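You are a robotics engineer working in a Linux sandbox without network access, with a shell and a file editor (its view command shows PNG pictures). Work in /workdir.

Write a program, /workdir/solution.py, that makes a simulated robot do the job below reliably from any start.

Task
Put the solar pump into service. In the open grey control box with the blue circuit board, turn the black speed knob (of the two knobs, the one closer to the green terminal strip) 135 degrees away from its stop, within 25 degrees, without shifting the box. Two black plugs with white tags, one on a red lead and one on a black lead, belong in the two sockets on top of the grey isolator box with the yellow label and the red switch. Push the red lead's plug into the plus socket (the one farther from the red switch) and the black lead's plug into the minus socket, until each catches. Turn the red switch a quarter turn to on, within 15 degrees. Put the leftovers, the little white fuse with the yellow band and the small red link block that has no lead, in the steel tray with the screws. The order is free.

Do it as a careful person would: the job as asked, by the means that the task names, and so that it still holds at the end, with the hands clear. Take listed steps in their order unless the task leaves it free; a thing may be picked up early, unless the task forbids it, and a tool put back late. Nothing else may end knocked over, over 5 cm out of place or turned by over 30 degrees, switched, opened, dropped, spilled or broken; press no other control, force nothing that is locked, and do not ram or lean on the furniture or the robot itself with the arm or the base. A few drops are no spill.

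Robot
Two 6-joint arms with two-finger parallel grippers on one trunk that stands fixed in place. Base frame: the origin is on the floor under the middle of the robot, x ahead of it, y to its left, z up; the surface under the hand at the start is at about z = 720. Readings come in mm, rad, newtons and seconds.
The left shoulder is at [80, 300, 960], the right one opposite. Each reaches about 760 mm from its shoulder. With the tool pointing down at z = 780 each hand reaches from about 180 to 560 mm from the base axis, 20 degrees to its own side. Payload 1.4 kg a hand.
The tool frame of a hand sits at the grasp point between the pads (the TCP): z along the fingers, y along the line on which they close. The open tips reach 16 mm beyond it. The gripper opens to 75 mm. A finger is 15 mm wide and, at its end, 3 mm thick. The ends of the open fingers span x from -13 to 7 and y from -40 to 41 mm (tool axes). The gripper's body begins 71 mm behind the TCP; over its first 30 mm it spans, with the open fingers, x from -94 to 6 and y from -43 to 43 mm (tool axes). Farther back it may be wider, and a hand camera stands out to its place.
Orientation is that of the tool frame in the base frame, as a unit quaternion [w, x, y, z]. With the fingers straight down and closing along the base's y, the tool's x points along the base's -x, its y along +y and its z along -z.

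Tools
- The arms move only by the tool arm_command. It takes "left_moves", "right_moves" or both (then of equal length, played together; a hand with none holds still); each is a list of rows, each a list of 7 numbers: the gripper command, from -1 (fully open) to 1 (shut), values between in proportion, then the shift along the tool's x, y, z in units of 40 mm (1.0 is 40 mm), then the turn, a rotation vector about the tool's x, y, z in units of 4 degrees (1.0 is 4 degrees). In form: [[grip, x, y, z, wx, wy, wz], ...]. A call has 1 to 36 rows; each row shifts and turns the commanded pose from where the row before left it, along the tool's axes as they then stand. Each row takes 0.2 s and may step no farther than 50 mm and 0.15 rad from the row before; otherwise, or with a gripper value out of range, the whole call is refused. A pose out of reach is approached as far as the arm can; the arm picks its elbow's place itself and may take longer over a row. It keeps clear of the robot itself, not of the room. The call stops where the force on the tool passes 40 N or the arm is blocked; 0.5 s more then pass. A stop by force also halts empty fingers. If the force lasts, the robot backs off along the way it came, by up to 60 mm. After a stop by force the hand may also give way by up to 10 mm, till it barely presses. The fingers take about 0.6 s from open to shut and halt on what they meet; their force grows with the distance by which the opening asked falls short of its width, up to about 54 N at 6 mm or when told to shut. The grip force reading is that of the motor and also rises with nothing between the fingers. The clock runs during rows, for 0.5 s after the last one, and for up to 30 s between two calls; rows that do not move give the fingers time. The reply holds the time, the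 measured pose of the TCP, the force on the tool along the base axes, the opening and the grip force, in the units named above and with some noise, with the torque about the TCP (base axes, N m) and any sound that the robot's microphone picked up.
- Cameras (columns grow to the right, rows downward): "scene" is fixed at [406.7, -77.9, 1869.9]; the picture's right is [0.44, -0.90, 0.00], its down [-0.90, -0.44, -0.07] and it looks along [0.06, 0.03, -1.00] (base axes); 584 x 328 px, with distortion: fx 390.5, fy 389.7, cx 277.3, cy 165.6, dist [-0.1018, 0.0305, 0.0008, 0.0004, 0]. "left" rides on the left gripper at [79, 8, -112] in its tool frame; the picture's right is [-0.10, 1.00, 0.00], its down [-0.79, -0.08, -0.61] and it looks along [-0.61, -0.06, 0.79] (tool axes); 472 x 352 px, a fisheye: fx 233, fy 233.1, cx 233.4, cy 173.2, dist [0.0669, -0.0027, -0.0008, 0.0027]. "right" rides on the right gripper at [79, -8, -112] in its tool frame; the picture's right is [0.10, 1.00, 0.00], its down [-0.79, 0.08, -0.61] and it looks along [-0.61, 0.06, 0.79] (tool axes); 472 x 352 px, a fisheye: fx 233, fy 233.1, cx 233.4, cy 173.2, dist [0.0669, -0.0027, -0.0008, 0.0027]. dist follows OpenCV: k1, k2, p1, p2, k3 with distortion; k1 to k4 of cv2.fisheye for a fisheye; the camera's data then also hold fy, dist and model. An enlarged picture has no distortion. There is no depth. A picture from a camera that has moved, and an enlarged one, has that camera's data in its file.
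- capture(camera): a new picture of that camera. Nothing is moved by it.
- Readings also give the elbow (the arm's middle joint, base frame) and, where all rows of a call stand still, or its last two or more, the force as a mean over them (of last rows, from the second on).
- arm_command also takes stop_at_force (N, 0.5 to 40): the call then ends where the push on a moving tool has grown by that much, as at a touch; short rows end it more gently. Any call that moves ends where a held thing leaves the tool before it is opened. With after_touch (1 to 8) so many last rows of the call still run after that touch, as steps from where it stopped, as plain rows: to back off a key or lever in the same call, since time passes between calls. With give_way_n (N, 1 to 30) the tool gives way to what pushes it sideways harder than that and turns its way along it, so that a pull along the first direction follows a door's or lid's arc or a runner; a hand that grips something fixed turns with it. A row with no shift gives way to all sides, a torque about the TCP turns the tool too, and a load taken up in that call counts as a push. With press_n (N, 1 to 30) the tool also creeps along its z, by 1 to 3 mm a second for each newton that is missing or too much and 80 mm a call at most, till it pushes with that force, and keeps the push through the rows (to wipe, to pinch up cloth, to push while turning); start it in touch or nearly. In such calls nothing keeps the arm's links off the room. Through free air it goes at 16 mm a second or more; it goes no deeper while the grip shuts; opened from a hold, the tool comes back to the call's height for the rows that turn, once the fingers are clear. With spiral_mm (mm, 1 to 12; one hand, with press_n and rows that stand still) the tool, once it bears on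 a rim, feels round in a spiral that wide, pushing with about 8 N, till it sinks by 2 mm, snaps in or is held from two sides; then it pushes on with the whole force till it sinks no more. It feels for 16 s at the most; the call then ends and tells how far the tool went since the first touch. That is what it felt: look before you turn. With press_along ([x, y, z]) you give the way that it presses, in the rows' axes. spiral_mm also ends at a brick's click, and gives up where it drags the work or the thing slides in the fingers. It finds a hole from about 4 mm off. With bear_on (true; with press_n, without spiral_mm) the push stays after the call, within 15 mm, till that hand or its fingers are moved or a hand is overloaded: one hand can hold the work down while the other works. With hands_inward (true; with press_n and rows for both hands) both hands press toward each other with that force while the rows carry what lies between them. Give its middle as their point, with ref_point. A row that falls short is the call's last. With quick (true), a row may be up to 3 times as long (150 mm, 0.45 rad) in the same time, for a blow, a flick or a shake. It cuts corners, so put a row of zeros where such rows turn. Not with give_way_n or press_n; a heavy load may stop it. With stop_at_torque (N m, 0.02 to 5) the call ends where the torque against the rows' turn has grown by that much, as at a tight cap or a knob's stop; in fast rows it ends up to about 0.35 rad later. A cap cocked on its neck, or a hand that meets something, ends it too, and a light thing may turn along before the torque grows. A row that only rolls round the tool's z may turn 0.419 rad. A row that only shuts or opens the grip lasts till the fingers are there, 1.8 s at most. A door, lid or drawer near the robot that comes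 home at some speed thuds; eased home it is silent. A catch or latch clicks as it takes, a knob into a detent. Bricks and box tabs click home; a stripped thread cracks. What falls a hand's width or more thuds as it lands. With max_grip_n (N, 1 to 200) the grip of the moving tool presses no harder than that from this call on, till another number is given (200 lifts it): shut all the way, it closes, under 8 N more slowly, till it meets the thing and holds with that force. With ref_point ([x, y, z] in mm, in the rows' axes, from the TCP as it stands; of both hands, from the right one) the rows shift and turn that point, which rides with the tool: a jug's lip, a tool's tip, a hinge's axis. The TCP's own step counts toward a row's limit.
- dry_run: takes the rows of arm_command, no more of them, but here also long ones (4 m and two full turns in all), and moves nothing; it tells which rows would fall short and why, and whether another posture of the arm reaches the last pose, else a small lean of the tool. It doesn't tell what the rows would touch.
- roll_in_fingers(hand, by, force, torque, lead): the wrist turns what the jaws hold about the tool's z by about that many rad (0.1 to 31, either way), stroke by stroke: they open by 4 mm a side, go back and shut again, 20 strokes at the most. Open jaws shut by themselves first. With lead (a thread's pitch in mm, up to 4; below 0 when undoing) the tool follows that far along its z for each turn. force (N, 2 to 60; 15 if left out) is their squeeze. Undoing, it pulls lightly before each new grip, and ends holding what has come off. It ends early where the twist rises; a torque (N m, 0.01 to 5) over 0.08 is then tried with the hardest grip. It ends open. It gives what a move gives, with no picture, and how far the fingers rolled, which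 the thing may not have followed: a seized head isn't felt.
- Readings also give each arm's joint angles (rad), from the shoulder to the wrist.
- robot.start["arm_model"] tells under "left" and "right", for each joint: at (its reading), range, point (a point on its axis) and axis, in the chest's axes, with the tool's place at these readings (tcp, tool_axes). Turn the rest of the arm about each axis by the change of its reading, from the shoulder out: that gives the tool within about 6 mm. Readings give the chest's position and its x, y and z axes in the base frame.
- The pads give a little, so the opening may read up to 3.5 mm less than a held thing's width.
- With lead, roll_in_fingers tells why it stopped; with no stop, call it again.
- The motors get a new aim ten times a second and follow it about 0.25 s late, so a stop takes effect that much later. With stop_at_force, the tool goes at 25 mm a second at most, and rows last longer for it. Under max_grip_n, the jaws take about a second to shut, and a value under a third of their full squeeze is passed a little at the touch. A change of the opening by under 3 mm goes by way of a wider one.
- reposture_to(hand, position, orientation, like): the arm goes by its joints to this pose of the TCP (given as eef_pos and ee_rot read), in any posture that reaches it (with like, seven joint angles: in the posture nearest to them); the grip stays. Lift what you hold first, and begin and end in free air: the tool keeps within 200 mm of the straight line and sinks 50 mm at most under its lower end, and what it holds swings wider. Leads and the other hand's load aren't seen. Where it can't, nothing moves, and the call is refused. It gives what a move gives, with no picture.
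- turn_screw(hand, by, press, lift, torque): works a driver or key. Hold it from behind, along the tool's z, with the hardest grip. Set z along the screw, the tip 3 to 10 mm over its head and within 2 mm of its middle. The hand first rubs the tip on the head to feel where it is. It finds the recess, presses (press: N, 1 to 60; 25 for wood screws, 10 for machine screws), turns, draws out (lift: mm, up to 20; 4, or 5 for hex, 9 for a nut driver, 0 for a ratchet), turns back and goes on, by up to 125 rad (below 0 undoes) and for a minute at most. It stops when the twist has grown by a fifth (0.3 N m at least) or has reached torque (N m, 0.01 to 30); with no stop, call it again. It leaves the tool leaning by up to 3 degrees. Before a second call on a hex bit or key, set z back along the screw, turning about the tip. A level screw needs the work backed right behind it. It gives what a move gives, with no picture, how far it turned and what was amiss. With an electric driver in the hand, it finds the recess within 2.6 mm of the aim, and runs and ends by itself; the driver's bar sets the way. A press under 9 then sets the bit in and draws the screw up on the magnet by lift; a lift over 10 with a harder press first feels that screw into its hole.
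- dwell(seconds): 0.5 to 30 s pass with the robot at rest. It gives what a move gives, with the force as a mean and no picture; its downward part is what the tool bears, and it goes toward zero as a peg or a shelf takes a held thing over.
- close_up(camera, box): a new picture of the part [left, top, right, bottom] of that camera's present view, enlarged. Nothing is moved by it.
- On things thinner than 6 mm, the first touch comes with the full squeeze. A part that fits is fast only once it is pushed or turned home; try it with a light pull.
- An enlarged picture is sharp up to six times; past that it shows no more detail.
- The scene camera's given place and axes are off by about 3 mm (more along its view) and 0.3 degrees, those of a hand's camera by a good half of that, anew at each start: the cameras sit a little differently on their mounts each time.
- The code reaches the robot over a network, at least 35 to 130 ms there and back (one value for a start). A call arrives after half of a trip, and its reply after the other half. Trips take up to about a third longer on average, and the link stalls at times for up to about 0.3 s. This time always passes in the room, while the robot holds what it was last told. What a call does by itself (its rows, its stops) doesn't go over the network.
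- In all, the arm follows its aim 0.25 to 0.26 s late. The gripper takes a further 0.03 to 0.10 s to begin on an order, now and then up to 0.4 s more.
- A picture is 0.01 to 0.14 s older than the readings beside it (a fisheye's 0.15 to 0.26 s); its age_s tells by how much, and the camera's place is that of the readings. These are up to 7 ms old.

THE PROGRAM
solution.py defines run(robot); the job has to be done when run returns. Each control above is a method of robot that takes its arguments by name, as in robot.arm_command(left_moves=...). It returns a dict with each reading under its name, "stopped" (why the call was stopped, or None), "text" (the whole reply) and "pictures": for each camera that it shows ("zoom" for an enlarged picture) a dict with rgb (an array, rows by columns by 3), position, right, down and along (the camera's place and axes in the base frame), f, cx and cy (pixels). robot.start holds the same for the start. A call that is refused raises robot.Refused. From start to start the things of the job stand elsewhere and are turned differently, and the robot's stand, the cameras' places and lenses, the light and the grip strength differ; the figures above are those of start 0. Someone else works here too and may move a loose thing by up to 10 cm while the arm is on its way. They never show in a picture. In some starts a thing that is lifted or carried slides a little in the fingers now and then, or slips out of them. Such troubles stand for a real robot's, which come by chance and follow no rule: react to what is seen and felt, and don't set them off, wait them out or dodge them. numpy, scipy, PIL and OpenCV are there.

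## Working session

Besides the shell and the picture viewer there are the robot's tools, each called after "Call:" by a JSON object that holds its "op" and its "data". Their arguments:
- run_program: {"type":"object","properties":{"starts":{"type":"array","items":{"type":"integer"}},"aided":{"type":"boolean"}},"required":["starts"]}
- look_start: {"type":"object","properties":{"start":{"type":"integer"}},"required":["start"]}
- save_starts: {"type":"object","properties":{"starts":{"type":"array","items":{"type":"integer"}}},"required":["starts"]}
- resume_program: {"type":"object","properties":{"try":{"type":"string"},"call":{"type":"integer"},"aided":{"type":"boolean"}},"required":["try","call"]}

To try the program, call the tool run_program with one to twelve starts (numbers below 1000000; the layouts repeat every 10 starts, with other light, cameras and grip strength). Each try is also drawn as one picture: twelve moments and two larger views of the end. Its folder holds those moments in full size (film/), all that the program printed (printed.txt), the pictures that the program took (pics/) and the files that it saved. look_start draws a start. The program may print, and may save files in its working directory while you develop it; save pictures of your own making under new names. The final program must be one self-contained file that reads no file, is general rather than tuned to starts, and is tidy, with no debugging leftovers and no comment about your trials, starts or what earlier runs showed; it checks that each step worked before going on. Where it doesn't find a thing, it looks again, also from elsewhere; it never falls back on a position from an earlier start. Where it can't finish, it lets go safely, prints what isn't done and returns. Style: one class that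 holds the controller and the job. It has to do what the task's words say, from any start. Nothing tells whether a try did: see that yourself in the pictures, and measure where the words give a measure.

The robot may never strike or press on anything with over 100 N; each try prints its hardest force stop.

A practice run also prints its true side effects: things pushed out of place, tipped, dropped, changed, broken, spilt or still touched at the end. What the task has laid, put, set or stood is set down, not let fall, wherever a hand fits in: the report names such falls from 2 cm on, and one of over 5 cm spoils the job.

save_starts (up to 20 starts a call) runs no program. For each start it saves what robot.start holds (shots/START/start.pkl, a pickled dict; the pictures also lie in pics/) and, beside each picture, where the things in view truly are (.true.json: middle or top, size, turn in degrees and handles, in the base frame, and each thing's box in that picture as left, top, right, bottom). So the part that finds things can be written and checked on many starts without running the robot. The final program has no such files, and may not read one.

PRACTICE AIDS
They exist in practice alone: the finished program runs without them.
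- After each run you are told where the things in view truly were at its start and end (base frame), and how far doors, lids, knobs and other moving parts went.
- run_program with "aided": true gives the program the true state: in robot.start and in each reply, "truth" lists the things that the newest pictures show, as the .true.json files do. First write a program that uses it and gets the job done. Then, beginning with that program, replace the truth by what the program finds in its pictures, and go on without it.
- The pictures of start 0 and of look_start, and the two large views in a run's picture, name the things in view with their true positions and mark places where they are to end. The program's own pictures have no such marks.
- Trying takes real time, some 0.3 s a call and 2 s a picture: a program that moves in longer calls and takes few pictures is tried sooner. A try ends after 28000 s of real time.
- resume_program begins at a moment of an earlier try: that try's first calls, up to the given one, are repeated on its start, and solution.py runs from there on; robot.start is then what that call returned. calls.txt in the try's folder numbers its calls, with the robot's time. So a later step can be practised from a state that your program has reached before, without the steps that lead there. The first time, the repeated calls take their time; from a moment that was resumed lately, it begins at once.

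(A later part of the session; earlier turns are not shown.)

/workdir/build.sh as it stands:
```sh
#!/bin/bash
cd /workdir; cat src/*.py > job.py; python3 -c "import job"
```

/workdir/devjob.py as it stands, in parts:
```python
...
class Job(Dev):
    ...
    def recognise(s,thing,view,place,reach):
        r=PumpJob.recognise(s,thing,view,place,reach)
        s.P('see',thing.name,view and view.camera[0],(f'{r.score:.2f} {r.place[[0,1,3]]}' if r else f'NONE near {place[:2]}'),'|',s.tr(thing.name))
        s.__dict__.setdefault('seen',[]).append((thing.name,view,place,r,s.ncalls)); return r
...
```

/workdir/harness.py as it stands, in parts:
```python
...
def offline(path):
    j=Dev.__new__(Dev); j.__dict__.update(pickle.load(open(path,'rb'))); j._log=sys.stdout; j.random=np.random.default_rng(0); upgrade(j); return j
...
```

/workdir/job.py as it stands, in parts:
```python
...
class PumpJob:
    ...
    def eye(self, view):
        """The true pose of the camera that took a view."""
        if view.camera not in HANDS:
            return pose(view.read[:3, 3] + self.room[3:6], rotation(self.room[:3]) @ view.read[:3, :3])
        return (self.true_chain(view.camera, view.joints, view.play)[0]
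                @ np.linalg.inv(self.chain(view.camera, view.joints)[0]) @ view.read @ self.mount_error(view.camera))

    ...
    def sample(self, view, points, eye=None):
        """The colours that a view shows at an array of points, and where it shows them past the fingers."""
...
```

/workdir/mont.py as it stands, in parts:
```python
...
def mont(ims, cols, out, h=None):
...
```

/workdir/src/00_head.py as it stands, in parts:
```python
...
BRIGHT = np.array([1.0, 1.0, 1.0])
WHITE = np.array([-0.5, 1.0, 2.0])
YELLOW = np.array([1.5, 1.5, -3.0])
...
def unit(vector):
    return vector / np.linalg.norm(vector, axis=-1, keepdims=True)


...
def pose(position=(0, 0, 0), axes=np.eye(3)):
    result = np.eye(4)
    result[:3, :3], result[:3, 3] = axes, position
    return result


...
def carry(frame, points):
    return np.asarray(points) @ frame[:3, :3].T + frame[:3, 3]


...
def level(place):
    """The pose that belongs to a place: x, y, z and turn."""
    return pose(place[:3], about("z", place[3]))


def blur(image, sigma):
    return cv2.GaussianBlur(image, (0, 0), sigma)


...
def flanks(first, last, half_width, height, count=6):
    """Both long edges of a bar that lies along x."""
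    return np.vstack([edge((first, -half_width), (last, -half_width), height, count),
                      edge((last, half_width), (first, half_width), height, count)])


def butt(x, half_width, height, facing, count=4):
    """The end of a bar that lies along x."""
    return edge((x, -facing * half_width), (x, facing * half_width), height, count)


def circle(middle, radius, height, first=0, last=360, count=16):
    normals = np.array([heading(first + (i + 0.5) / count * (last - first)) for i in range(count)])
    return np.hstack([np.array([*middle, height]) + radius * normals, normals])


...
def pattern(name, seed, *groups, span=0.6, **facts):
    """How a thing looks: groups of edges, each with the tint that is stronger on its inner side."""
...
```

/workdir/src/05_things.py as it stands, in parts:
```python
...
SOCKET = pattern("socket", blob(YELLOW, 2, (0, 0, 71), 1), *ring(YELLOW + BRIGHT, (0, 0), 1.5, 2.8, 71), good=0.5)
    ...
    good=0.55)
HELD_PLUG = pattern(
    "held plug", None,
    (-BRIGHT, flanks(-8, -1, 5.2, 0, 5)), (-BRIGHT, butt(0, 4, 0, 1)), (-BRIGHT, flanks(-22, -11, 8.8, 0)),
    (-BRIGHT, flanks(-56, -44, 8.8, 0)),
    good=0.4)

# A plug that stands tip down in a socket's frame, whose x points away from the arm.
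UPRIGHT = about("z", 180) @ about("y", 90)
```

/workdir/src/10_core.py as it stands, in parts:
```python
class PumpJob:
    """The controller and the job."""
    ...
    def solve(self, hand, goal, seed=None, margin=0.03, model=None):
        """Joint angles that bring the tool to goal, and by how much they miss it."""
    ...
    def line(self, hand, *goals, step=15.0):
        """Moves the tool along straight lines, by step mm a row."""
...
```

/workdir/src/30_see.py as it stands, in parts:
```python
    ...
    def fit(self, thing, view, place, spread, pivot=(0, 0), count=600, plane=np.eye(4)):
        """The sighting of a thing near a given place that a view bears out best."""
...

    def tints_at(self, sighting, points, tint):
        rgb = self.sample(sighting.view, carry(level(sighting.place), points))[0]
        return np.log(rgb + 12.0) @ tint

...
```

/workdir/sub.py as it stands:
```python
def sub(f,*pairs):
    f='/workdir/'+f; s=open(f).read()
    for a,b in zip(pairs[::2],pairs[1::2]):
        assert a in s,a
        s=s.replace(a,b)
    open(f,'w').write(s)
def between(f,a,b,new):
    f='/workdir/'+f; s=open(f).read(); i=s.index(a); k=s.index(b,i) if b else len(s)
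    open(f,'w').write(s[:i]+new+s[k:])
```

```bash
cd /workdir; cat src/35_find.py src/40_handle.py
```

```text
    # ---------------------------------------------------------------- finding things

    def viewpoint(self, hand, point, distance, swing=0.0, least_tilt=0):
        """A pose that has a point in clear view of the hand's camera, as steep as the arm reaches, or None."""
        past_stand = about("y", np.clip((STAND_FRONT + 130 - point[0]) / 4, 0, 30))
        for tilt in range(least_tilt, 75, 5):
            axes = past_stand @ pointing(self.outward(hand, point) + swing, tilt)
            goal = pose(point - axes @ [79 - 0.21 * distance, 0, distance - 117], axes)
            if self.reaches(hand, goal, margin=0.1):
                return goal
        return None

    def look(self, point, radius, hand=None):
        """An enlarged view from the given hand, or else from the one that is best placed, or None."""
        hands = [hand] if hand else [hand for hand in HANDS if self.arms[hand].load] or (
            HANDS if point[1] > 40 else HANDS[::-1])
        for hand in hands:
            goal = self.viewpoint(hand, point, 215 + 0.7 * radius)
            if goal is not None:
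                self.park(other(hand))
                if not self.arms[hand].load:
                    self.open_to(hand, FULL_OPENING)
                self.travel(hand, goal)
                return self.zoom(hand, point, radius)
        return None

    def shortlist(self, thing, sightings, least):
        """The best sightings of a thing that lie apart from each other."""
        kept = []
        for sighting in sorted(sightings, key=lambda sighting: -sighting.score):
            if sighting.score < least or any(np.linalg.norm(sighting.place[:2] - old.place[:2]) < 20 for old in kept):
                continue
            if not hasattr(thing, "lead") or (self.lead_redness(sighting) > 0.9) == (thing.lead == "red"):
                kept.append(sighting)
        return kept[:4]

    def recognise(self, thing, view, place, reach):
        """The sighting of a thing within reach of a place in a close view, or None."""
        if view is None:
            return None
        place = np.r_[place[:2], self.bench, place[3]]
        seen = self.sightings(thing, [view], carry(level(place), thing.seed.at), reach + thing.seed.reach)
        seen = self.shortlist(thing, seen + [self.fit(thing, view, place, [8, 8, 0, 10], thing.middle, 2000)], thing.good)
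        if not seen:
            return None
        self.places[thing.name] = seen[0].place
        return seen[0]

    def searches(self, thing):
        """Views in which to look for a thing, from ever wider searches."""
        last = self.places.get(thing.name)
        yield self.views if last is None else [self.look(carry(level(last), thing.middle), 170)]
        self.park(*HANDS)
        yield self.scene_views()
        points = [np.array([x, y, self.bench]) for x in (260, 430, 600) for y in (-340, -170, 0, 170, 340)]
        for point in sorted(points, key=lambda point: 0 if last is None else np.linalg.norm(point - last[:3])):
            yield [self.look(point, 140)]

    def guesses(self, thing):
        if thing.name in self.places:
            yield self.places[thing.name]
        for views in self.searches(thing):
            for sighting in self.shortlist(thing, self.sightings(thing, views), 0.85 * thing.good):
                yield sighting.place

    def find(self, thing):
        """A sighting of a thing that a close view from a hand confirms."""
        for place in self.guesses(thing):
            view = self.look(carry(level(place), thing.middle), thing.radius + 25)
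            sighting = self.recognise(thing, view, place, 30)
            if sighting:
                return sighting
        raise RuntimeError(f"the {thing.name} was not found")

    # ---------------------------------------------------------------- picking and placing

    @staticmethod
    def grip(thing, flip, lean, side=0.0):
        """The tool's pose in a thing's frame, with the fingers across it and their tips just over the bench."""
        axes = about("x", side) @ pointing(flip, lean)
        half = thing.width / 2 + 9
        lowest = min((axes @ [x, y, 0])[2] for x in (-7.5, 7.5) for y in (-half, half))
        depth = (thing.hold[2] + lowest) / -axes[2, 2]
        return pose(thing.hold - axes @ [-1, 0, FINGER_TIP - depth], axes)

    @staticmethod
    def turned(thing, place, degrees):
        """The pose of a thing that is turned about the point at which it is held."""
        return level(place) @ pose(thing.hold, about("z", degrees)) @ pose(np.negative(thing.hold))

    @staticmethod
    def backed_off(tool):
        return shifted(tool, 25 * UP - 75 * tool[:3, 2])

    def pick_ups(self, thing, place, hands=HANDS, leans=None):
        """The ways to pick a thing up, the plainest first. The closing fingers take up a little skew."""
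        leans = leans or [(flip, lean) for flip in (0, 180) for lean in range(-30, 50, 10)]
        ways = [Record(hand=hand, hold=self.grip(thing, flip, lean, side), skew=skew,
                       cost=abs(lean) / 10 + abs(side) / 3 + abs(skew) / 5)
                for hand in hands for flip, lean in leans for side in (0, -8, 8) for skew in (0, -12, 12)]
        for way in sorted(ways, key=lambda way: way.cost):
            tool = self.turned(thing, place, way.skew) @ way.hold
            if self.reaches(way.hand, tool, shifted(tool, 30 * UP), self.backed_off(tool), margin=0.06):
                yield way

    def first_reached(self, hand, hold, goals):
        """The first of some goals at which a hand can set down what it holds, or None."""
        for goal in goals:
            tool = level(goal.place) @ hold
            if self.reaches(hand, tool, shifted(tool, 40 * UP), margin=0.06):
                return goal
        return None

    def plan(self, thing, place, goals):
        """The cheapest way to pick a thing up that lets it be set down at one of the goals, or None."""
        best, cost = None, np.inf
        for way in self.pick_ups(thing, place):
            if way.cost + goals[0].cost >= cost:
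                break
            goal = self.first_reached(way.hand, way.hold, [goal for goal in goals if way.cost + goal.cost < cost])
            if goal:
                best, cost = way, way.cost + goal.cost
        return best

    def holds(self, hand, thing):
        return -4.0 < self.opening(hand) - thing.width < 3.5

    def check_load(self, hand):
        arm = self.arms[hand]
        if not self.holds(hand, arm.load):
            thing, arm.load = arm.load, None
            raise RuntimeError(f"the {thing.name} slipped from the fingers")

    def pick(self, thing, place, way):
        hand, arm = way.hand, self.arms[way.hand]
        self.park(other(hand))
        self.open_to(hand, FULL_OPENING)
        self.travel(hand, self.backed_off(self.turned(thing, place, way.skew) @ way.hold))
        sighting = self.recognise(thing, self.zoom(hand, carry(level(place), thing.middle), thing.radius + 25), place, 20)
        turn = sighting and wrap(sighting.place[3] - place[3], thing.symmetry)
        if not sighting or abs(turn) > 8:
            raise RuntimeError(f"the {thing.name} has moved")
        tool = self.turned(thing, np.r_[sighting.place[:3], place[3] + turn], way.skew) @ way.hold
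        self.open_to(hand, thing.width + 18)
        self.approach(hand, tool, 28 * UP)
        self.close(hand, thing.squeeze)
        if not self.holds(hand, thing):
            self.open_to(hand, thing.width + 18)
            self.line(hand, shifted(tool, 50 * UP))
            raise RuntimeError(f"the fingers missed the {thing.name}")
        arm.load, arm.hold = thing, way.hold
        self.line(hand, shifted(tool, 50 * UP), step=10)
        self.check_load(hand)

    def put_down(self, hand, place):
        arm = self.arms[hand]
        thing, tool = arm.load, level(place) @ arm.hold
        self.travel(hand, shifted(tool, 45 * UP), 70)
        self.places[thing.name] = place
        self.check_load(hand)
        self.approach(hand, tool, 28 * UP)
        self.open_to(hand, thing.width + 6)
        self.line(hand, shifted(tool, 50 * UP), step=8)

    def clutter(self, view, points):
        """How much a view's brightness changes between neighbours in a grid of points."""
        rgb, valid = self.sample(view, points)
        grey = blur(np.log(rgb + np.float32(12)).mean(2), 0.8)
        return np.where(valid, np.minimum(np.hypot(*np.gradient(grey)), 0.15), 0.05)

    def free_spots(self, thing):
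        """Places on the open bench between the arms, in every direction, the emptiest first."""
        middle = np.array([340.0, 0.0, self.bench])
        view, goals = self.zoom("scene", middle, 170), []
        known = [carry(level(self.places[item.name]), item.middle) for item in (FUSE, LINK, TRAY, RED_PLUG, BLACK_PLUG)
                 if item.name in self.places and item.name != thing.name]
        patch = np.dstack([*np.mgrid[-50:51:2, -50:51:2], np.zeros((51, 51))])
        for spot in [middle + (x, y, 0) for x in (-30, 10, 50) for y in range(-120, 121, 40)]:
            crowding = sum(max(0.0, 130 - np.linalg.norm((spot - place)[:2])) for place in known) / 10
            cost = crowding + 100 * self.clutter(view, spot + patch).mean() + abs(spot[1]) / 100
            goals.append(Record(spot=spot, cost=cost))
        return [Record(place=np.r_[goal.spot - thing.hold[0] * heading(turn), turn], cost=goal.cost)
                for goal in sorted(goals, key=lambda goal: goal.cost)[:4] for turn in range(0, 360, 20)]

    def restage(self, thing, place, suits):
        """Moves a thing to a free spot that suits the next step."""
        goals = [goal for goal in self.free_spots(thing) if suits(goal.place)]
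        for goal in goals:
            goal.cost += abs(wrap(goal.place[3] - place[3])) / 40
        goals.sort(key=lambda goal: goal.cost)
        way = goals and self.plan(thing, place, goals)
        if not way:
            raise RuntimeError(f"the {thing.name} is out of reach")
        self.pick(thing, place, way)
        self.put_down(way.hand, self.first_reached(way.hand, way.hold, goals).place)

    def let_go(self):
        """Sets down whatever is still held and takes the fingers out of the way."""
        for hand, arm in self.arms.items():
            if arm.load and self.holds(hand, arm.load):
                goal = self.first_reached(hand, arm.hold, self.free_spots(arm.load))
                if goal:
                    self.travel(hand, shifted(level(goal.place) @ arm.hold, 100 * UP))
                    self.put_down(hand, goal.place)
            if not arm.parked:
                self.open_to(hand, max(self.opening(hand), 26.0))
                self.line(hand, shifted(self.tool(hand), 30 * UP - 30 * self.tool(hand)[:3, 2]))
```

```bash
cd /workdir; cat src/50_job.py
```

```text
    # ---------------------------------------------------------------- the leftovers

    def slots(self, thing, tray):
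        """Places for a thing along the tray's long sides, the freest first."""
        goals, frame = [], level(tray.place)
        first, last = thing.ends
        taken = [carry(np.linalg.inv(frame) @ level(self.places[item.name]), np.outer(item.ends, [1, 0, 0]))
                 for item in (FUSE, LINK) if item is not thing and item.name in self.places]
        strip = np.dstack([*np.mgrid[-40:40:115j, 17:27:15j], np.full((115, 15), 8)])
        crowding = {side: self.clutter(tray.view, carry(frame, strip * [1, side, 1])).mean() for side in (-1, 1)}
        for side in (-1, 1):
            narrow = crowding[side] > crowding[-side]
            for facing in (-1, 1):
                for x in (-43 - first, -(first + last) / 2, 43 - last):
                    ends = np.sort(facing * (x + np.array(thing.ends)))
                    if any(0 < side * item[:, 1].mean() < 45 and ends[0] < item[:, 0].max() + 2
                           and ends[1] > item[:, 0].min() - 2 for item in taken):
                        continue
                    spot = carry(frame, [facing * x, side * (32.5 + 3 * narrow - thing.width / 2), 7 + 7 * narrow])
                    goals.append(Record(place=np.r_[spot, tray.place[3] + 90 - 90 * facing],
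                                        cost=6 * narrow + 2 * (abs(ends.mean()) < 5)))
        return sorted(goals, key=lambda goal: goal.cost)

    def in_tray(self, place, tray):
        x, y, _ = carry(np.linalg.inv(level(tray.place)), place[:3])
        return abs(x) < 45 and abs(y) < 39

    def clear_away(self, thing):
        for _ in range(4):
            tray, place = self.find(TRAY), self.find(thing).place
            if self.in_tray(place, tray):
                return
            slots = self.slots(thing, tray)
            way = self.plan(thing, place, slots)
            if not way:
                self.restage(thing, place, lambda spot: self.plan(thing, spot, slots))
                continue
            self.pick(thing, place, way)
            slot = self.first_reached(way.hand, way.hold, self.slots(thing, self.find(TRAY)))
            if not slot:
                raise RuntimeError("the tray has moved out of reach")
            self.put_down(way.hand, slot.place)
        raise RuntimeError(f"the {thing.name} did not stay in the tray")

    # ---------------------------------------------------------------- the knob

    def twist_knob(self, place, degrees):
        """Turns the speed knob clockwise in short strokes, since the box's wall leaves the fingers little room."""
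        hand, frame = "left", level(place)

        def grasp(roll, lean):
            along = unit(np.array([np.tan(np.radians(lean)), -np.tan(np.radians(10)), -1.0]))
            across = unit(np.cross(along, heading(roll - 90)))
            axes = np.c_[np.cross(across, along), across, along]
            return frame @ pose(KNOBS.seed.at - 5 * UP - axes @ [2, 0, 11], axes)

        lean = next((lean for lean in (20, 25, 30, 35) if self.reaches(
            hand, grasp(24, lean), grasp(-8, lean), margin=0.05)), None)
        if lean is None:
            raise RuntimeError("the knob is out of reach")
        strokes = int(abs(degrees) / 36) + 1
        first, last = (grasp(8 + side * 0.44 * degrees / strokes, lean) for side in (1, -1))
        self.open_to(hand, 23)
        self.travel(hand, shifted(first, -60 * first[:3, 2]))
        self.approach(hand, first, -50 * first[:3, 2])
        for stroke in range(strokes):
            if stroke:
                self.line(hand, first, step=25)
            if not 8 < self.close(hand, 15) < 16:
                raise RuntimeError("the fingers missed the knob")
            self.line(hand, last, step=20)
            self.open_to(hand, 23)
        self.line(hand, shifted(last, -60 * last[:3, 2]), step=10)

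    def set_knob(self):
        for _ in range(5):
            sighting = self.find(KNOBS)
            pointer = self.pointer_angle(sighting)
            if self.knob_stop is None:
                self.knob_stop = pointer
            missing = wrap(KNOB_TURN - (self.knob_stop - pointer))
            if abs(missing) < 10:
                return
            self.twist_knob(sighting.place, missing)
        raise RuntimeError("the knob did not follow")

    # ---------------------------------------------------------------- the switch

    def switch_angle(self, sighting):
        """How far the switch is turned toward on; its mark faces the box's front when it is off."""
        mark = self.fit(SWITCH_MARK, sighting.view, sighting.place, [3, 3, 0, 180], count=8000)
        if mark.score < SWITCH_MARK.good:
            raise RuntimeError("the switch's mark was not seen")
        return wrap(mark.place[3] - sighting.place[3] - 180)

    def turn_switch(self, place, start):
        hand = "right"

        def grasp(angle, tilt):
            axes = pointing(angle / 10, tilt, -angle)
            return level(place) @ pose(81 * UP - 8 * axes[:, 2], axes)

        tilt = next((tilt for tilt in range(45, 65, 3) if self.reaches(hand, grasp(0, tilt), grasp(90, tilt))), None)
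        if tilt is None:
            raise RuntimeError("the switch is out of reach")
        first = grasp(start, tilt)
        self.open_to(hand, 32)
        self.travel(hand, shifted(first, 35 * UP - 20 * first[:3, 2]), 130)
        self.approach(hand, first, 20 * UP - 20 * first[:3, 2])
        if not 6 < self.close(hand, 40) < 22:
            raise RuntimeError("the fingers missed the switch")
        for angle in np.arange(start + 10, 110, 10):
            self.line(hand, grasp(angle, tilt))
            if angle > 60 and "click" in self.reading["text"]:
                break
        self.open_to(hand, 36)
        self.line(hand, shifted(self.tool(hand), 20 * UP - 60 * self.tool(hand)[:3, 2]), step=10)

    def switch_on(self):
        for _ in range(4):
            sighting = self.find(ISOLATOR)
            angle = self.switch_angle(sighting)
            if abs(angle - SWITCH_TURN) < 9:
                return
            self.turn_switch(sighting.place, np.clip(angle, 0, 70))
        raise RuntimeError("the switch did not follow")

    # ---------------------------------------------------------------- the plugs

    def find_sockets(self):
        """Each socket's frame: at the middle of its mouth, with x pointing away from the right arm."""
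        isolator, sockets = self.find(ISOLATOR), {}
        for lead, offset in SOCKET_PLACES.items():
            guess = carry(level(isolator.place), offset)
            sighting = self.recognise(SOCKET, self.look(guess, 30, "right"), np.r_[guess, 0], 15)
            if not sighting:
                raise RuntimeError("a socket was not seen")
            mouth = sighting.place[:3] + SOCKET.seed.at
            sockets[lead] = pose(mouth, about("z", self.outward("right", mouth)))
        return sockets

    def way_to_plug(self, plug, place):
        """A way for the right hand to take a plug so that it can stand it in a socket, or None."""
        return next(self.pick_ups(plug, place, ["right"], [(180, -22)]), None)

    def fetch_plug(self, plug):
        def suits(spot):
            ways = (self.way_to_plug(plug, spot + [0, 0, 0, turn]) for turn in (0, -15, 15))
            return all(way and way.cost < 3 for way in ways)

        for _ in range(3):
            place = self.find(plug).place
            way = self.way_to_plug(plug, place)
            if way:
                return self.pick(plug, place, way)
            self.restage(plug, place, suits)
        raise RuntimeError(f"the {plug.name} could not be laid within reach")

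    def standing(self, socket, tip, lean=0.0, nod=0.0):
        """The right tool's pose that holds the plug upright with its tip at a point of a socket's frame."""
        return socket @ pose(tip, about("x", lean) @ about("y", nod) @ UPRIGHT) @ self.arms["right"].hold

    def tip_at(self, socket):
        """Where the held plug's tip is in a socket's frame."""
        return (np.linalg.inv(socket) @ self.tool("right") @ np.linalg.inv(self.arms["right"].hold))[:3, 3]

    def pushing(self, socket, tip, force, lean=0.0, nod=0.0):
        return self.aim_with("right", self.standing(socket, tip, lean, nod), carry(socket, tip), socket[:3, :3] @ force)

    def watch_socket(self, socket):
        """Takes the left hand's camera to where it sees a socket from the side."""
        for swing in (-25, -15, -5):
            goal = self.viewpoint("left", socket[:3, 3] + 25 * UP, 320, swing, 55)
            if goal is not None:
                self.open_to("left", FULL_OPENING)
                return self.travel("left", goal, 200)
        raise RuntimeError("the socket cannot be watched")

    def gauge_plug(self, socket):
        """Measures from the side how the plug sits in the fingers as it hovers over a socket."""
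        self.zoom("left", socket[:3, 3] + 45 * UP, 62)

    def enter(self, socket, offset):
        """Feels the plug into a socket: tilted, its tip is drawn over the mouth until it dips in, then stood up."""
        hand, phases = "right", np.arange(16) * np.pi / 4
        self.line(hand, self.standing(socket, offset + (-3, 0, 14), nod=12), step=8)
        self.settle(hand, self.standing(socket, offset + (-2, 0, 4), nod=12))
        self.send(hand, [self.pushing(socket, offset + (-3, 0, z), (0, 0, -push), nod=12)
                         for z, push in ((2, 0), (0, 0.5), (0, 1.5), (0, 2))])
        self.send(hand, [self.pushing(socket, offset + (min(0, phase - 3), 0, -1),
                                      (min(2.5, 0.4 * phase), 0.8 * np.sin(phase), -3), nod=12) for phase in phases])
        tip = np.r_[self.tip_at(socket)[:2], -1.5]
        self.send(hand, [self.pushing(socket, tip, (2.5 * share, 0.8 * np.sin(phase), -4), nod=12 * share)
                         for phase, share in zip(phases, np.linspace(1, 0, 16))])
        self.wiggle(socket, -6, -6, -3)
        return self.tip_at(socket)[2] < -2.8

    def wiggle(self, socket, first, last, after):
        """Rocks the plug about its tip while the upward force goes from first to last, and ends with after."""
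        tip, phases = self.tip_at(socket) + UP, np.arange(24) * np.pi / 4
        aims = [self.pushing(socket, tip, force * UP, 2 * np.sin(phase), 2 * np.cos(phase))
                for phase, force in zip(phases, np.linspace(first, last, 24))]
        self.send("right", aims + [self.pushing(socket, tip, after * UP)])

    def seat(self, socket):
        for force in (12, 17, 22):
            self.wiggle(socket, -4, -force, -3)
            if "snap" in self.reading["text"]:
                return True
        return False

    def plug_in(self, plug):
        hand = "right"
        self.sockets = self.sockets or self.find_sockets()
        socket = self.sockets[plug.lead]
        self.fetch_plug(plug)
        self.travel(hand, self.standing(socket, (-90, 0, 30)), 110)
        self.check_load(hand)
        self.watch_socket(socket)
        for offset in ((0, 0, 0), (2, -3, 0), (2, 3, 0), (-3, 0, 0)):
            self.line(hand, self.standing(socket, (0, 0, 25)))
            self.check_load(hand)
            self.gauge_plug(socket)
            if self.enter(socket, np.array(offset, float)) and self.seat(socket):
                break
            self.wiggle(socket, 0, 3, 0)
            self.line(hand, self.standing(socket, np.r_[self.tip_at(socket)[:2], 20]), step=8)
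        else:
            raise RuntimeError(f"the {plug.name} did not catch")
        self.send(hand, [self.pushing(socket, self.tip_at(socket), np.zeros(3))])
        self.open_to(hand, 30)
        self.line(hand, shifted(self.tool(hand), -70 * self.tool(hand)[:3, 2]), step=10)
        self.zoom("left", socket[:3, 3] + 45 * UP, 62)

    # ---------------------------------------------------------------- the whole job

    def attempt(self, step, *arguments, tries=4):
        """Runs a step until it has worked. Returns what stood in its way last, or None."""
        for _ in range(tries):
            try:
                step(*arguments)
                return None
            except (RuntimeError, self.robot.Refused) as error:
                trouble = str(error)
                if step != self.let_go:
                    self.attempt(self.let_go, tries=2)
        return trouble

    def run(self):
        self.attempt(self.calibrate)
        for task, *step in (("put the fuse in the tray", self.clear_away, FUSE),
                            ("put the link block in the tray", self.clear_away, LINK),
                            ("turn the speed knob", self.set_knob),
                            ("push the red lead's plug in", self.plug_in, RED_PLUG),
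                            ("push the black lead's plug in", self.plug_in, BLACK_PLUG),
                            ("turn the switch on", self.switch_on)):
            trouble = self.attempt(*step)
            print(f"Not done: {task} ({trouble})." if trouble else f"Done: {task}.")
        self.attempt(self.park, *HANDS)


def run(robot):
    PumpJob(robot).run()
```

```bash
cd /workdir; cat harness.py devjob.py seen.py sub.py solution.py an9.py; ls runs; ls runs/022_start10
```

```text
import copy, sys, os, pickle, time, traceback, glob
sys.path.insert(0,'/workdir')
import numpy as np, cv2
import job
from job import *
np.set_printoptions(precision=1,suppress=True,linewidth=200)
class Dev(PumpJob):
    def __init__(s,robot,state=None,at=None):
        s._log=open('log.txt','w'); s.ncalls=0; s.truth={}
        if state:
            s.__dict__.update(pickle.load(open(state,'rb'))); s.robot=robot; upgrade(s)
            if at:
                s.ncalls=at; s.reading=robot.start
                for h in HANDS: s.arms[h].aim,s.arms[h].grip=s.trace[at][h]
                if 'more' in s.trace[at]:
                    A,L,s.places,s.sockets,s.knob_stop=s.trace[at]['more']
                    for h in HANDS: s.arms[h].__dict__.update(A[h]); s.arms[h].load={t.name:t for t in (FUSE,LINK,RED_PLUG,BLACK_PLUG)}.get(L[h])
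                s.seen=[x for x in s.__dict__.get('seen',[]) if x[4]<=at]; s.allviews=[]
        else:
            PumpJob.__init__(s,robot); s.note(robot.start)
    def note(s,r):
        for t in r.get('truth') or []: s.truth[t['name']]=t
    def P(s,*a): print(s.ncalls,*a,file=s._log,flush=True)
    def call(s,c,**k):
        s.ncalls+=1
        r=PumpJob.call(s,c,**k); s.note(r); s.mark()
        extra=[l for l in r['text'].split('\n') if not l.startswith(('left_','right_','chest','t:','taken')) and 'joints allow' not in l and 'times; it has' not in l and l.strip() and (r['stopped'] or 'stops so far' not in l)]
        if extra: s.P('  >>',c,' | '.join(extra)[:330])
        return r
    def mark(s): s.__dict__.setdefault('trace',{})[s.ncalls]={'more':copy.deepcopy(({h:{k:getattr(s.arms[h],k) for k in ('sag','hold','parked')} for h in HANDS},{h:s.arms[h].load and s.arms[h].load.name for h in HANDS},s.places,s.sockets,s.knob_stop)),**{h:(s.arms[h].aim.copy(),s.arms[h].grip) for h in HANDS}}
    def make_view(s,c,p):
        v=PumpJob.make_view(s,c,p); v.call=s.ncalls; v.truth=dict(s.truth); s.__dict__.setdefault('allviews',[]).append(v); return v
    def send(s,*a,**k):
        r=PumpJob.send(s,*a,**k); s.mark(); return r
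    def save(s,name):
        pickle.dump({k:v for k,v in s.__dict__.items() if k not in('robot','_log','dbg')},open(name+'.pkl','wb')); s.P('saved',name)
    def T(s,n): return np.array(s.truth[n]['centre'],float)
    def show(s,h,tag=''):
        T=s.tool(h); s.P(tag,h,T[:3,3],'z',np.round(T[:3,2],3).tolist(),'F',s.reading[h+'_force'],'w',s.opening(h))
def upgrade(j):
    for k,v in (('places',{}),('sockets',{}),('knob_stop',None),('random',np.random.default_rng(0))): j.__dict__.setdefault(k,v)
    for a in j.arms.values():
        for k,v in (('sag',np.zeros(6)),('load',None),('hold',None),('parked',False)): a.__dict__.setdefault(k,v)
    for v in j.views+[v for l in j.__dict__.get('shots',{}).values() for v in l if v]: v.__dict__.setdefault('opening',75.)
def offline(path):
    j=Dev.__new__(Dev); j.__dict__.update(pickle.load(open(path,'rb'))); j._log=sys.stdout; j.random=np.random.default_rng(0); upgrade(j); return j
def last(n=1): return sorted(glob.glob('/workdir/runs/*'))[-n]
def vray(j,v,uv):
    p=v.picture; E=j.eye(v); d=E[:3,:3]@[(uv[0]-p['cx'])/p['f'],(uv[1]-p['cy'])/p['f'],1]; return E[:3,3],unit(d)
def vtri(j,obs):
    A=np.zeros((3,3));b=np.zeros(3);R=[vray(j,v,uv) for v,uv in obs]
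    for o,d in R: M=np.eye(3)-np.outer(d,d);A+=M;b+=M@o
    X=np.linalg.solve(A,b); return X,max(np.linalg.norm(np.cross(X-o,d)) for o,d in R).round(1)
def draw_top(t,step=10):
    im=t.rgb[...,::-1].copy(); im[~t.valid]//=3
    for k in (0,1):
        for c in np.arange(np.ceil(t.origin[k]/step)*step,t.origin[k]+t.scale*im.shape[1-k],step):
            u=int(round((c-t.origin[k])/t.scale))
            cv2.line(im,*(((u,0),(u,6)) if k==0 else ((0,u),(6,u))),(0,255,255))
            if c%(2*step)==0: cv2.putText(im,str(int(c)),(u-12,18) if k==0 else (8,u+4),0,0.35,(0,255,255))
    return im
def logsettle(s,h,g,tol=0.8,tries=6):
    np.set_printoptions(precision=2)
    for i in range(tries):
        q=s.joints(h); l0=s.aimed_joints(h)-q; need=s.solve(h,g@np.linalg.inv(s.tool(h))@s.true_chain(h,q)[0],q)[0]-q
        d=PumpJob.settle(s,h,g,tol,1); q1=s.joints(h)
        s.P('  lead',np.degrees(l0),'need',np.degrees(need),'aim',np.degrees(s.aimed_joints(h)-q),'moved',np.degrees(q1-q),round(d,1))
        if d<tol: break
    np.set_printoptions(precision=1); return d
Trouble=RuntimeError
from harness import *
NAMES={'fuse':'yellow-banded suspect fuse','link block':'tank sensor link',"red lead's plug":'plus array plug',"black lead's plug":'minus array plug','tray':'screw tray','knobs':'speed knob','isolator':'isolator switch'}
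class Job(Dev):
    def tr(s,n):
        t=s.truth.get(NAMES.get(n,n))
        return t and ' '.join(f"{k[0]}={t[k]}" for k in ('centre','yaw','tilt','now') if k in t).replace('.0','')
    def recognise(s,thing,view,place,reach):
        r=PumpJob.recognise(s,thing,view,place,reach)
        s.P('see',thing.name,view and view.camera[0],(f'{r.score:.2f} {r.place[[0,1,3]]}' if r else f'NONE near {place[:2]}'),'|',s.tr(thing.name))
        s.__dict__.setdefault('seen',[]).append((thing.name,view,place,r,s.ncalls)); return r
    def pick(s,thing,place,way):
        s.P('pick',thing.name,way.hand,np.round(way.hold[:3,2],2).tolist(),way.skew); PumpJob.pick(s,thing,place,way); s.P('picked w',s.opening(way.hand))
    def put_down(s,hand,place):
        s.P('put',hand,place); PumpJob.put_down(s,hand,place)
    def approach(s,hand,goal,*a):
        n=s.ncalls; PumpJob.approach(s,hand,goal,*a); s.P('lowered',s.ncalls-n,'err',s.tool(hand)[:3,3]-goal[:3,3],round(gap(s.tool(hand),goal)[1],1))
    def pointer_angle(s,x):
        a=PumpJob.pointer_angle(s,x); s.P('pointer',a); return a
    def switch_angle(s,x):
        a=PumpJob.switch_angle(s,x); s.P('switch',round(a)); return a
    def wiggle(s,socket,*a):
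        PumpJob.wiggle(s,socket,*a); s.P('wiggle',a,s.tip_at(socket),'w',s.opening('right'))
    def close(s,hand,f):
        w=PumpJob.close(s,hand,f); s.P('closed',w); return w
    def attempt(s,step,*a,tries=4):
        def f(*a):
            try: step(*a)
            except Exception as e: s.P('TROUBLE',step.__name__,repr(e)); raise
        if step==s.let_go: return PumpJob.attempt(s,step,*a,tries=tries)
        t0=time.time(); r=PumpJob.attempt(s,f,*a,tries=getattr(s,'tries',tries))
        s.P('==',step.__name__,getattr(a[0],'name','') if a else '',r or 'ok',f"{time.time()-t0:.0f}s t={s.reading['t']:.0f}")
        if getattr(s,'saving',True) and step.__name__!='park': s.save(f'c{s.ncalls}')
        return r
    def do(s,names):
        S={'cal':(s.calibrate,),'fuse':(s.clear_away,FUSE),'link':(s.clear_away,LINK),'knob':(s.set_knob,),'switch':(s.switch_on,),'red':(s.plug_in,RED_PLUG),'black':(s.plug_in,BLACK_PLUG),'park':(s.park,*HANDS)}
        try:
            for n in names.split(): s.attempt(*S[n])
        except Exception: s.P(traceback.format_exc()); s.save('crash')
from an11 import *
TH={t.name:t for t in (FUSE,LINK,RED_PLUG,BLACK_PLUG,TRAY,ISOLATOR,KNOBS,SOCKET)}
def load(p):
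    return offline(p if p.endswith('.pkl') else max(glob.glob(p+'/*.pkl'),key=os.path.getmtime))
if __name__=='__main__':
    j=load(sys.argv[1]); want=[int(c) for c in sys.argv[2].split(',')]; ims=[]
    for n,v,pl,r,c in j.seen:
        if c in want and v:
            th=TH[n]; pl=np.r_[pl[:2],j.bench,pl[3]]
            s=r or max(j.sightings(th,[v],carry(level(pl),th.seed.at),35)+[j.fit(th,v,pl,[8,8,0,10],th.middle,2000)],key=lambda s:s.score)
            print(c,n,round(s.score,2),s.place,groups(j,th,s,th.span),v.truth.get('x'))
            ims+=[cv2.resize(v.picture['rgb'][...,::-1],(250,250)),draw(j,th,s,th.radius+12,250)]
    mont(ims,min(6,len(ims)),'v/a.png')
def sub(f,*pairs):
    f='/workdir/'+f; s=open(f).read()
    for a,b in zip(pairs[::2],pairs[1::2]):
        assert a in s,a
        s=s.replace(a,b)
    open(f,'w').write(s)
def between(f,a,b,new):
    f='/workdir/'+f; s=open(f).read(); i=s.index(a); k=s.index(b,i) if b else len(s)
    open(f,'w').write(s[:i]+new+s[k:])
import sys; sys.path.insert(0,'/workdir')
from devjob import *
def run(robot):
    j=Job(robot,'/workdir/runs/021_start10/c255.pkl',187); a=j.arms['right']; a.load=RED_PLUG; a.hold=j.grip(RED_PLUG,180,-22); a.parked=False; j.arms['left'].parked=True
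    j.G=[]
    S=j.sockets['red']
    j.travel('right',j.standing(S,(-90,0,40)),110)
    for k in ('red','black'):
        S=j.sockets[k]; p=S[:3,3]+25*UP
        g=j.viewpoint('left',p,320,-52-j.outward('left',p),55); j.travel('left',g,200)
        for z in (42,25):
            j.line('right',j.standing(S,(0,0,z)))
            j.G.append((k,z,j.zoom('left',S[:3,3]+50*UP,68),j.zoom('right',S[:3,3]+20*UP,38),j.tool('right'),j.tr("red lead's plug")))
        j.line('right',j.standing(S,(0,0,42)))
    j.save('g')
from ds import *
def draw(j,thing,s,r,px=200):
    v,place=s.view,s.place
    c=carry(level(place),thing.middle); c[2]=j.bench+thing.edges[0,2]; t=j.top_view(v,c[2],2*r/px,c,r); im=t.rgb[:px,:px,::-1].copy()
    P=carry(level(place),thing.edges[:,:3]); P=t.eye+(P-t.eye)*((c[2]-t.eye[2])/(P[:,2]-t.eye[2]))[:,None]
    for p in P: cv2.circle(im,tuple(((p-t.origin)[:2]/t.scale).round().astype(int).tolist()),1,(0,255,0),-1)
    return im
if __name__=='__main__':
  ims=[]
  for j in each():
    p=j.T('speed knob'); o=[]
    for v in j.shots['knob']:
        S=j.sightings(KNOBS,[v],p,70); s=S[0]; o.append(f"{s.score:.2f}/{S[1].score:.2f} {(s.place-np.r_[p,0])[[0,1,3]]} a{j.pointer_angle(s)}")
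        if v is j.shots['knob'][0]: ims.append(draw(j,KNOBS,s,50))
    t0=time.time(); S=j.sightings(BOARD,j.views); ok=[np.linalg.norm(s.place[:2]-p[:2])<40 for s in S]
    o.append('| board '+' '.join(f'{s.score*100:.0f}{"*" if k else ""}' for s,k in zip(S[:6],ok))+f' {(S[0].place-np.r_[p,0])[[0,1,3]]} {time.time()-t0:.0f}s')
    for k in ('plus','minus'):
        s=j.sightings(RED_PLUG,j.shots[k])[0]; o.append(f'{k} {s.score:.2f} {s.place[3]%360:.0f} r{j.lead_redness(s):.1f}')
    print(j.name,*o)
  mont(ims,5,'v/a.png')
def grid(im,x0,y0,s,step=10):
    im=np.clip(im,0,255).astype(np.uint8).copy()
    for c in np.arange(np.ceil(x0/step)*step,x0+s*im.shape[1],step):
        u=int(round((c-x0)/s)); im[::4,min(u,im.shape[1]-1)]=(0,255,255); cv2.putText(im,str(int(c)),(u+2,10),0,.35,(0,255,255))
    for c in np.arange(np.ceil(y0/step)*step,y0+s*im.shape[0],step):
        u=int(round((c-y0)/s)); im[min(u,im.shape[0]-1),::4]=(0,255,255); cv2.putText(im,str(int(c)),(2,u-2),0,.35,(0,255,255))
    return im
def rect(j,v,F,z,x0,x1,y0,y1,s,gain=1.3):
    x,y=np.meshgrid(np.arange(x0,x1,s),np.arange(y0,y1,s))
    return grid(gain*j.sample(v,carry(F,np.dstack([x,y,0*x+z])))[0][...,::-1],x0,y0,s)
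def groups(j,thing,s,span=.6,plane=np.eye(4)):
    o=[]
    for g in range(thing.members.shape[1]):
        m=thing.members[:,g]>0; t=Record(edges=thing.edges[m],tints=thing.tints[m],members=np.ones((m.sum(),1)))
        o.append(int(100*j.likeness(t,s.view,s.place[None],span,plane)[0]))
    return o
002_start0
003_start2
003_start3
004_start0
004_start4
005_start0
006_start1
007_start1
008_start1
009_start1
010_start1
011_start1
012_start1
013_start1
014_start1
015_start1
016_start1
017_start1
018_start1
019_start10
019_start12
019_start13
019_start14
019_start15
019_start16
019_start17
019_start18
019_start19
020_start10
021_start10
022_start10
calls.txt
film
film.png
g.pkl
log.txt
pics
printed.txt
solution.py
```

```bash
cd /workdir; cat an14.py; cat ds.py | head -30; cat mont.py; python3 - <<'E'
from an9 import *
j=offline('runs/022_start10/g.pkl')
ims=[]
for k,z,L,R,T,tr in j.G:
    print(k,z,tr, j.sockets[k][:3,3], (T@np.linalg.inv(j.arms['right'].hold))[:3,3], L.picture['rgb'].shape, L.picture['f'], R.picture['f'], j.eye(L)[:3,3], j.eye(R)[:3,3])
    ims+=[cv2.resize(L.picture['rgb'][...,::-1],(380,380)),cv2.resize(R.picture['rgb'][...,::-1],(380,380))]
mont(ims,4,'v/a.png')
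E
```

```text
from seen import *
Y=pattern('y',None,(YELLOW,circle((0,0),26.3,64,count=32)),span=1.2)
ims=[]
for j in each():
    if j.name not in ('17','19'): continue
    p=np.r_[j.T('isolator switch')[:2],j.bench,0]
    sv=[v for v in j.views if v.camera=='scene' and j.sample(v,np.array([[p[:3]+[0,0,64]+d for d in ([20,-25,0],[-20,-25,0],[-27,135,0])]]))[1].all()]
    for v in (sv[0],j.shots['switch'][0],j.shots['switch'][1],j.shots['switch'][2]):
        y=j.fit(Y,v,p,[12,12,0,0],count=1500); e=y.place[:3]+64*UP-j.eye(v)[:3,3]; print(e[:2]/-e[2]*10)
        ims.append(rect(j,v,level(y.place),86,-35,35,-30,30,.2,1.))
mont(ims,4,'v/a.png')
from harness import *
from mont import mont
RUNS=sorted(glob.glob('/workdir/runs/019_*'))
def each(name='geo'):
    for r in RUNS:
        j=offline(r+'/'+name+'.pkl'); j.name=r[-2:]; yield j
import sys, cv2, numpy as np
def mont(ims, cols, out, h=None):
    ims=[cv2.imread(i) if isinstance(i,str) else i for i in ims]
    ims=[cv2.cvtColor(i,cv2.COLOR_GRAY2BGR) if i.ndim==2 else i for i in ims]
    if h: ims=[cv2.resize(i,(int(i.shape[1]*h/i.shape[0]),h),interpolation=cv2.INTER_AREA if h<i.shape[0] else cv2.INTER_CUBIC) for i in ims]
    H=max(i.shape[0] for i in ims); W=max(i.shape[1] for i in ims)
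    rows=(len(ims)+cols-1)//cols
    o=np.zeros((rows*H,cols*W,3),np.uint8)
    for k,i in enumerate(ims):
        o[k//cols*H:k//cols*H+i.shape[0],k%cols*W:k%cols*W+i.shape[1]]=i
    cv2.imwrite(out,o)
if __name__=='__main__':
    mont(sys.argv[4:],int(sys.argv[2]),sys.argv[1],int(sys.argv[3]) or None)
red 42 c=[633, -145, 872] y=109 t=2 [ 646.6 -147.1  790.5] [ 644.6 -146.7  829.8] (472, 472, 3) 932.5 797.5 [470.3  94.3 940.2] [ 498.6 -194.2  835.1]
red 25 c=[632, -147, 854] y=109 t=2 [ 646.6 -147.1  790.5] [ 644.2 -148.3  811.9] (472, 472, 3) 940.3 862.6 [470.4  94.1 940.2] [ 498.  -195.2  817.7]
black 42 c=[632, -194, 868] y=104 t=2 [ 646.3 -195.5  790.5] [ 643.1 -196.   825.6] (472, 472, 3) 941.3 822.4 [470.4  45.7 939.7] [ 493.6 -231.5  831.8]
black 25 c=[633, -193, 858] y=104 t=1 [ 646.3 -195.5  790.5] [ 645.1 -194.5  815.7] (472, 472, 3) 941.3 835.4 [470.5  45.6 939.7] [ 495.7 -230.2  819.7]
```

View /workdir/v/a.png

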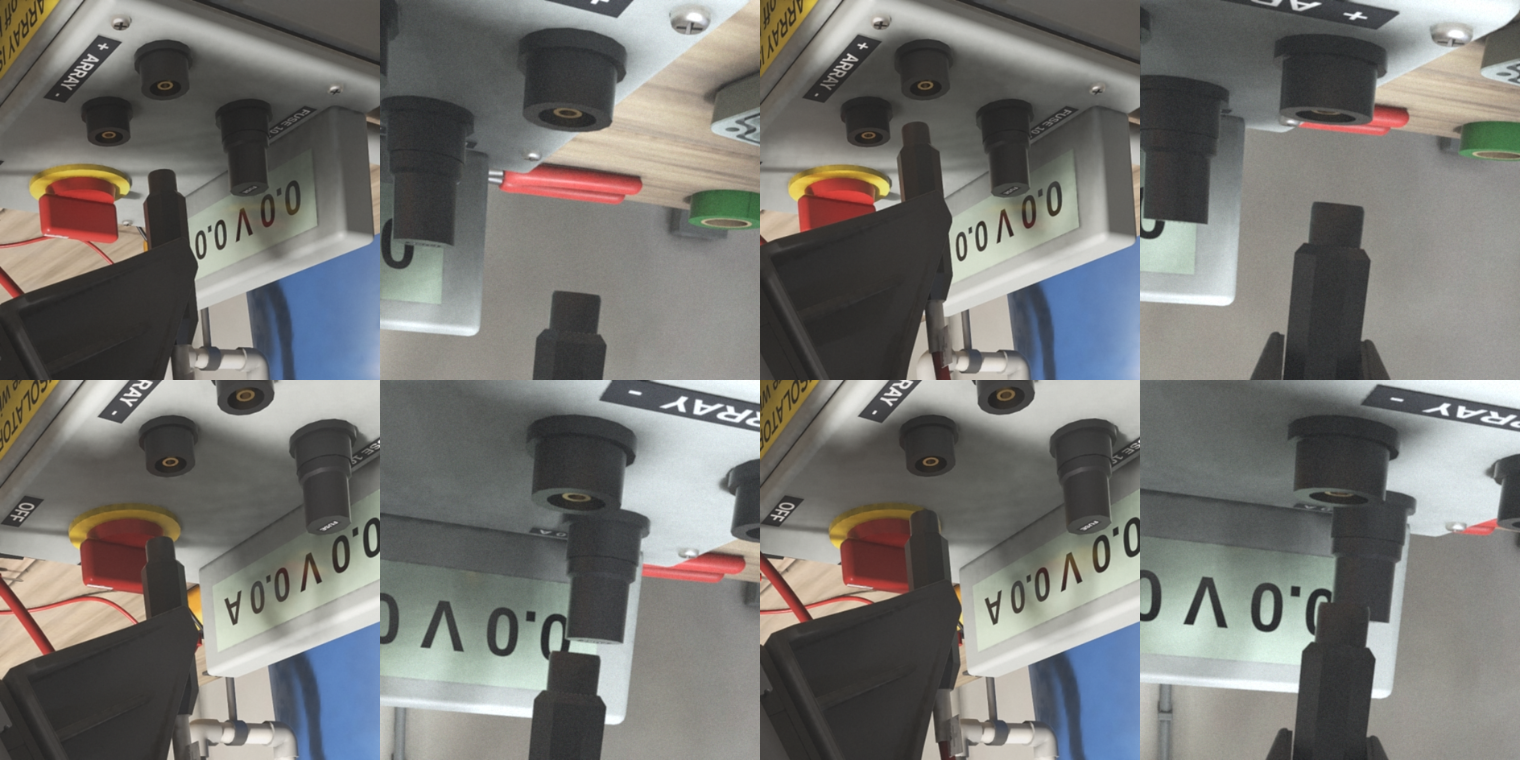

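```bash
cd /workdir; python3 - <<'E'
from sub import *
between('src/05_things.py','HELD_PLUG = pattern(','\n# A plug that stands','''HELD_PLUG = pattern(
    "held plug", None,
    (DARK, flanks(-7.5, -1, 5.1, 0, 5)), (DARK, butt(0, 3, 4, 1)), (DARK, flanks(-22, -11, 8.6, 0)),
    good=0.45)
''')
sub('src/00_head.py','WHITE = np.array','DARK = np.array([-2.5, -0.5, 0.0])\nWHITE = np.array')
sub('src/00_head.py','def blur(','''def meeting_point(lines):
    """The point nearest to some lines, each given by two points."""
    across = [np.eye(3) - np.outer(unit(end - start), unit(end - start)) for start, end in lines]
    return np.linalg.solve(sum(across), sum(matrix @ line[0] for matrix, line in zip(across, lines)))


def blur(''')
sub('src/30_see.py','    def tints_at(','''    def side_fit(self, thing, view, frame, spread):
        """Fits an outline in the plane through a frame's x axis that faces the camera. Returns score and pose."""
        along = frame[:3, 0]
        across = unit(np.cross(self.eye(view)[:3, 3] - frame[:3, 3], along))
        plane = pose(frame[:3, 3], np.c_[along, across, np.cross(along, across)])
        sighting = self.fit(thing, view, np.zeros(4), spread, count=6000, plane=plane)
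        return sighting.score, plane @ level(sighting.place)

    def tints_at(''')
E
./build.sh; cat > an15.py <<'E'
from an9 import *
def sdraw(j,thing,v,F,r=35,px=280):
    c=thing.middle[0]
    y,x=np.meshgrid(np.linspace(-r,r,px),np.linspace(c-r,c+r,px)); im=np.clip(1.5*j.sample(v,carry(F,np.dstack([x,y,0*x])))[0][...,::-1],0,255).astype(np.uint8).copy()
    for p in thing.edges: cv2.circle(im,(int((p[1]+r)/2/r*px),int((p[0]-c+r)/2/r*px)),1,(0,255,0),-1)
    return im
if __name__=='__main__':
  j=offline('runs/022_start10/g.pkl'); ims=[]
  for k,z,L,R,T,tr in j.G:
    S=j.sockets[k]; plug=T@np.linalg.inv(j.arms['right'].hold); M=[];Tp=[];N=[];o=[]
    for v in (L,R):
        e=j.eye(v)[:3,3]
        m=PumpJob.recognise(j,SOCKET,v,np.r_[S[:3,3],0],15); sc,F=j.side_fit(HELD_PLUG,v,plug,[12,12,0,15])
        o.append((m and round(m.score,2),round(sc,2)))
        if m: M.append((e,m.place[:3]+SOCKET.seed.at))
        Tp.append((e,F[:3,3])); N.append(np.cross(F[:3,3]-e,F[:3,0])); ims.append(sdraw(j,HELD_PLUG,v,F))
    t=meeting_point(Tp); print(k,z,o,'tip',t,t-plug[:3,3],'mouth',len(M)==2 and meeting_point(M),'axis',57*unit(np.cross(*N)),57*plug[:3,0],tr)
  mont(ims,4,'v/a.png')
E
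python3 an15.py
```

```text
red 42 [(np.float64(0.9), np.float64(0.93)), (np.float64(0.87), np.float64(0.92))] tip [ 634.5 -147.5  827.6] [-10.1  -0.8  -2.1] mouth [ 642.  -150.9  791.7] axis [ 2.3 -0.2 57. ] [ -0.7  -0.2 -57. ] c=[633, -145, 872] y=109 t=2
red 25 [(np.float64(0.9), np.float64(0.86)), (np.float64(0.5), np.float64(0.92))] tip [ 634.8 -149.1  809.5] [-9.4 -0.8 -2.4] mouth [ 642.2 -151.1  791.8] axis [ 0.4 -0.6 57. ] [ -0.9  -0.1 -57. ] c=[632, -147, 854] y=109 t=2
black 42 [(np.float64(0.91), np.float64(0.69)), (np.float64(0.8), np.float64(0.88))] tip [ 635.2 -195.2  823.5] [-7.9  0.8 -2.1] mouth [ 643.2 -196.8  791.7] axis [-0.6 -3.  56.9] [ -1.   -0.3 -57. ] c=[632, -194, 868] y=104 t=2
black 25 [(np.float64(0.92), np.float64(0.58)), (None, np.float64(0.6))] tip [ 639.2 -197.9  811.3] [-5.9 -3.4 -4.4] mouth False axis [-10.3  10.1  55.1] [ -0.3   0.1 -57. ] c=[633, -193, 858] y=104 t=1
```

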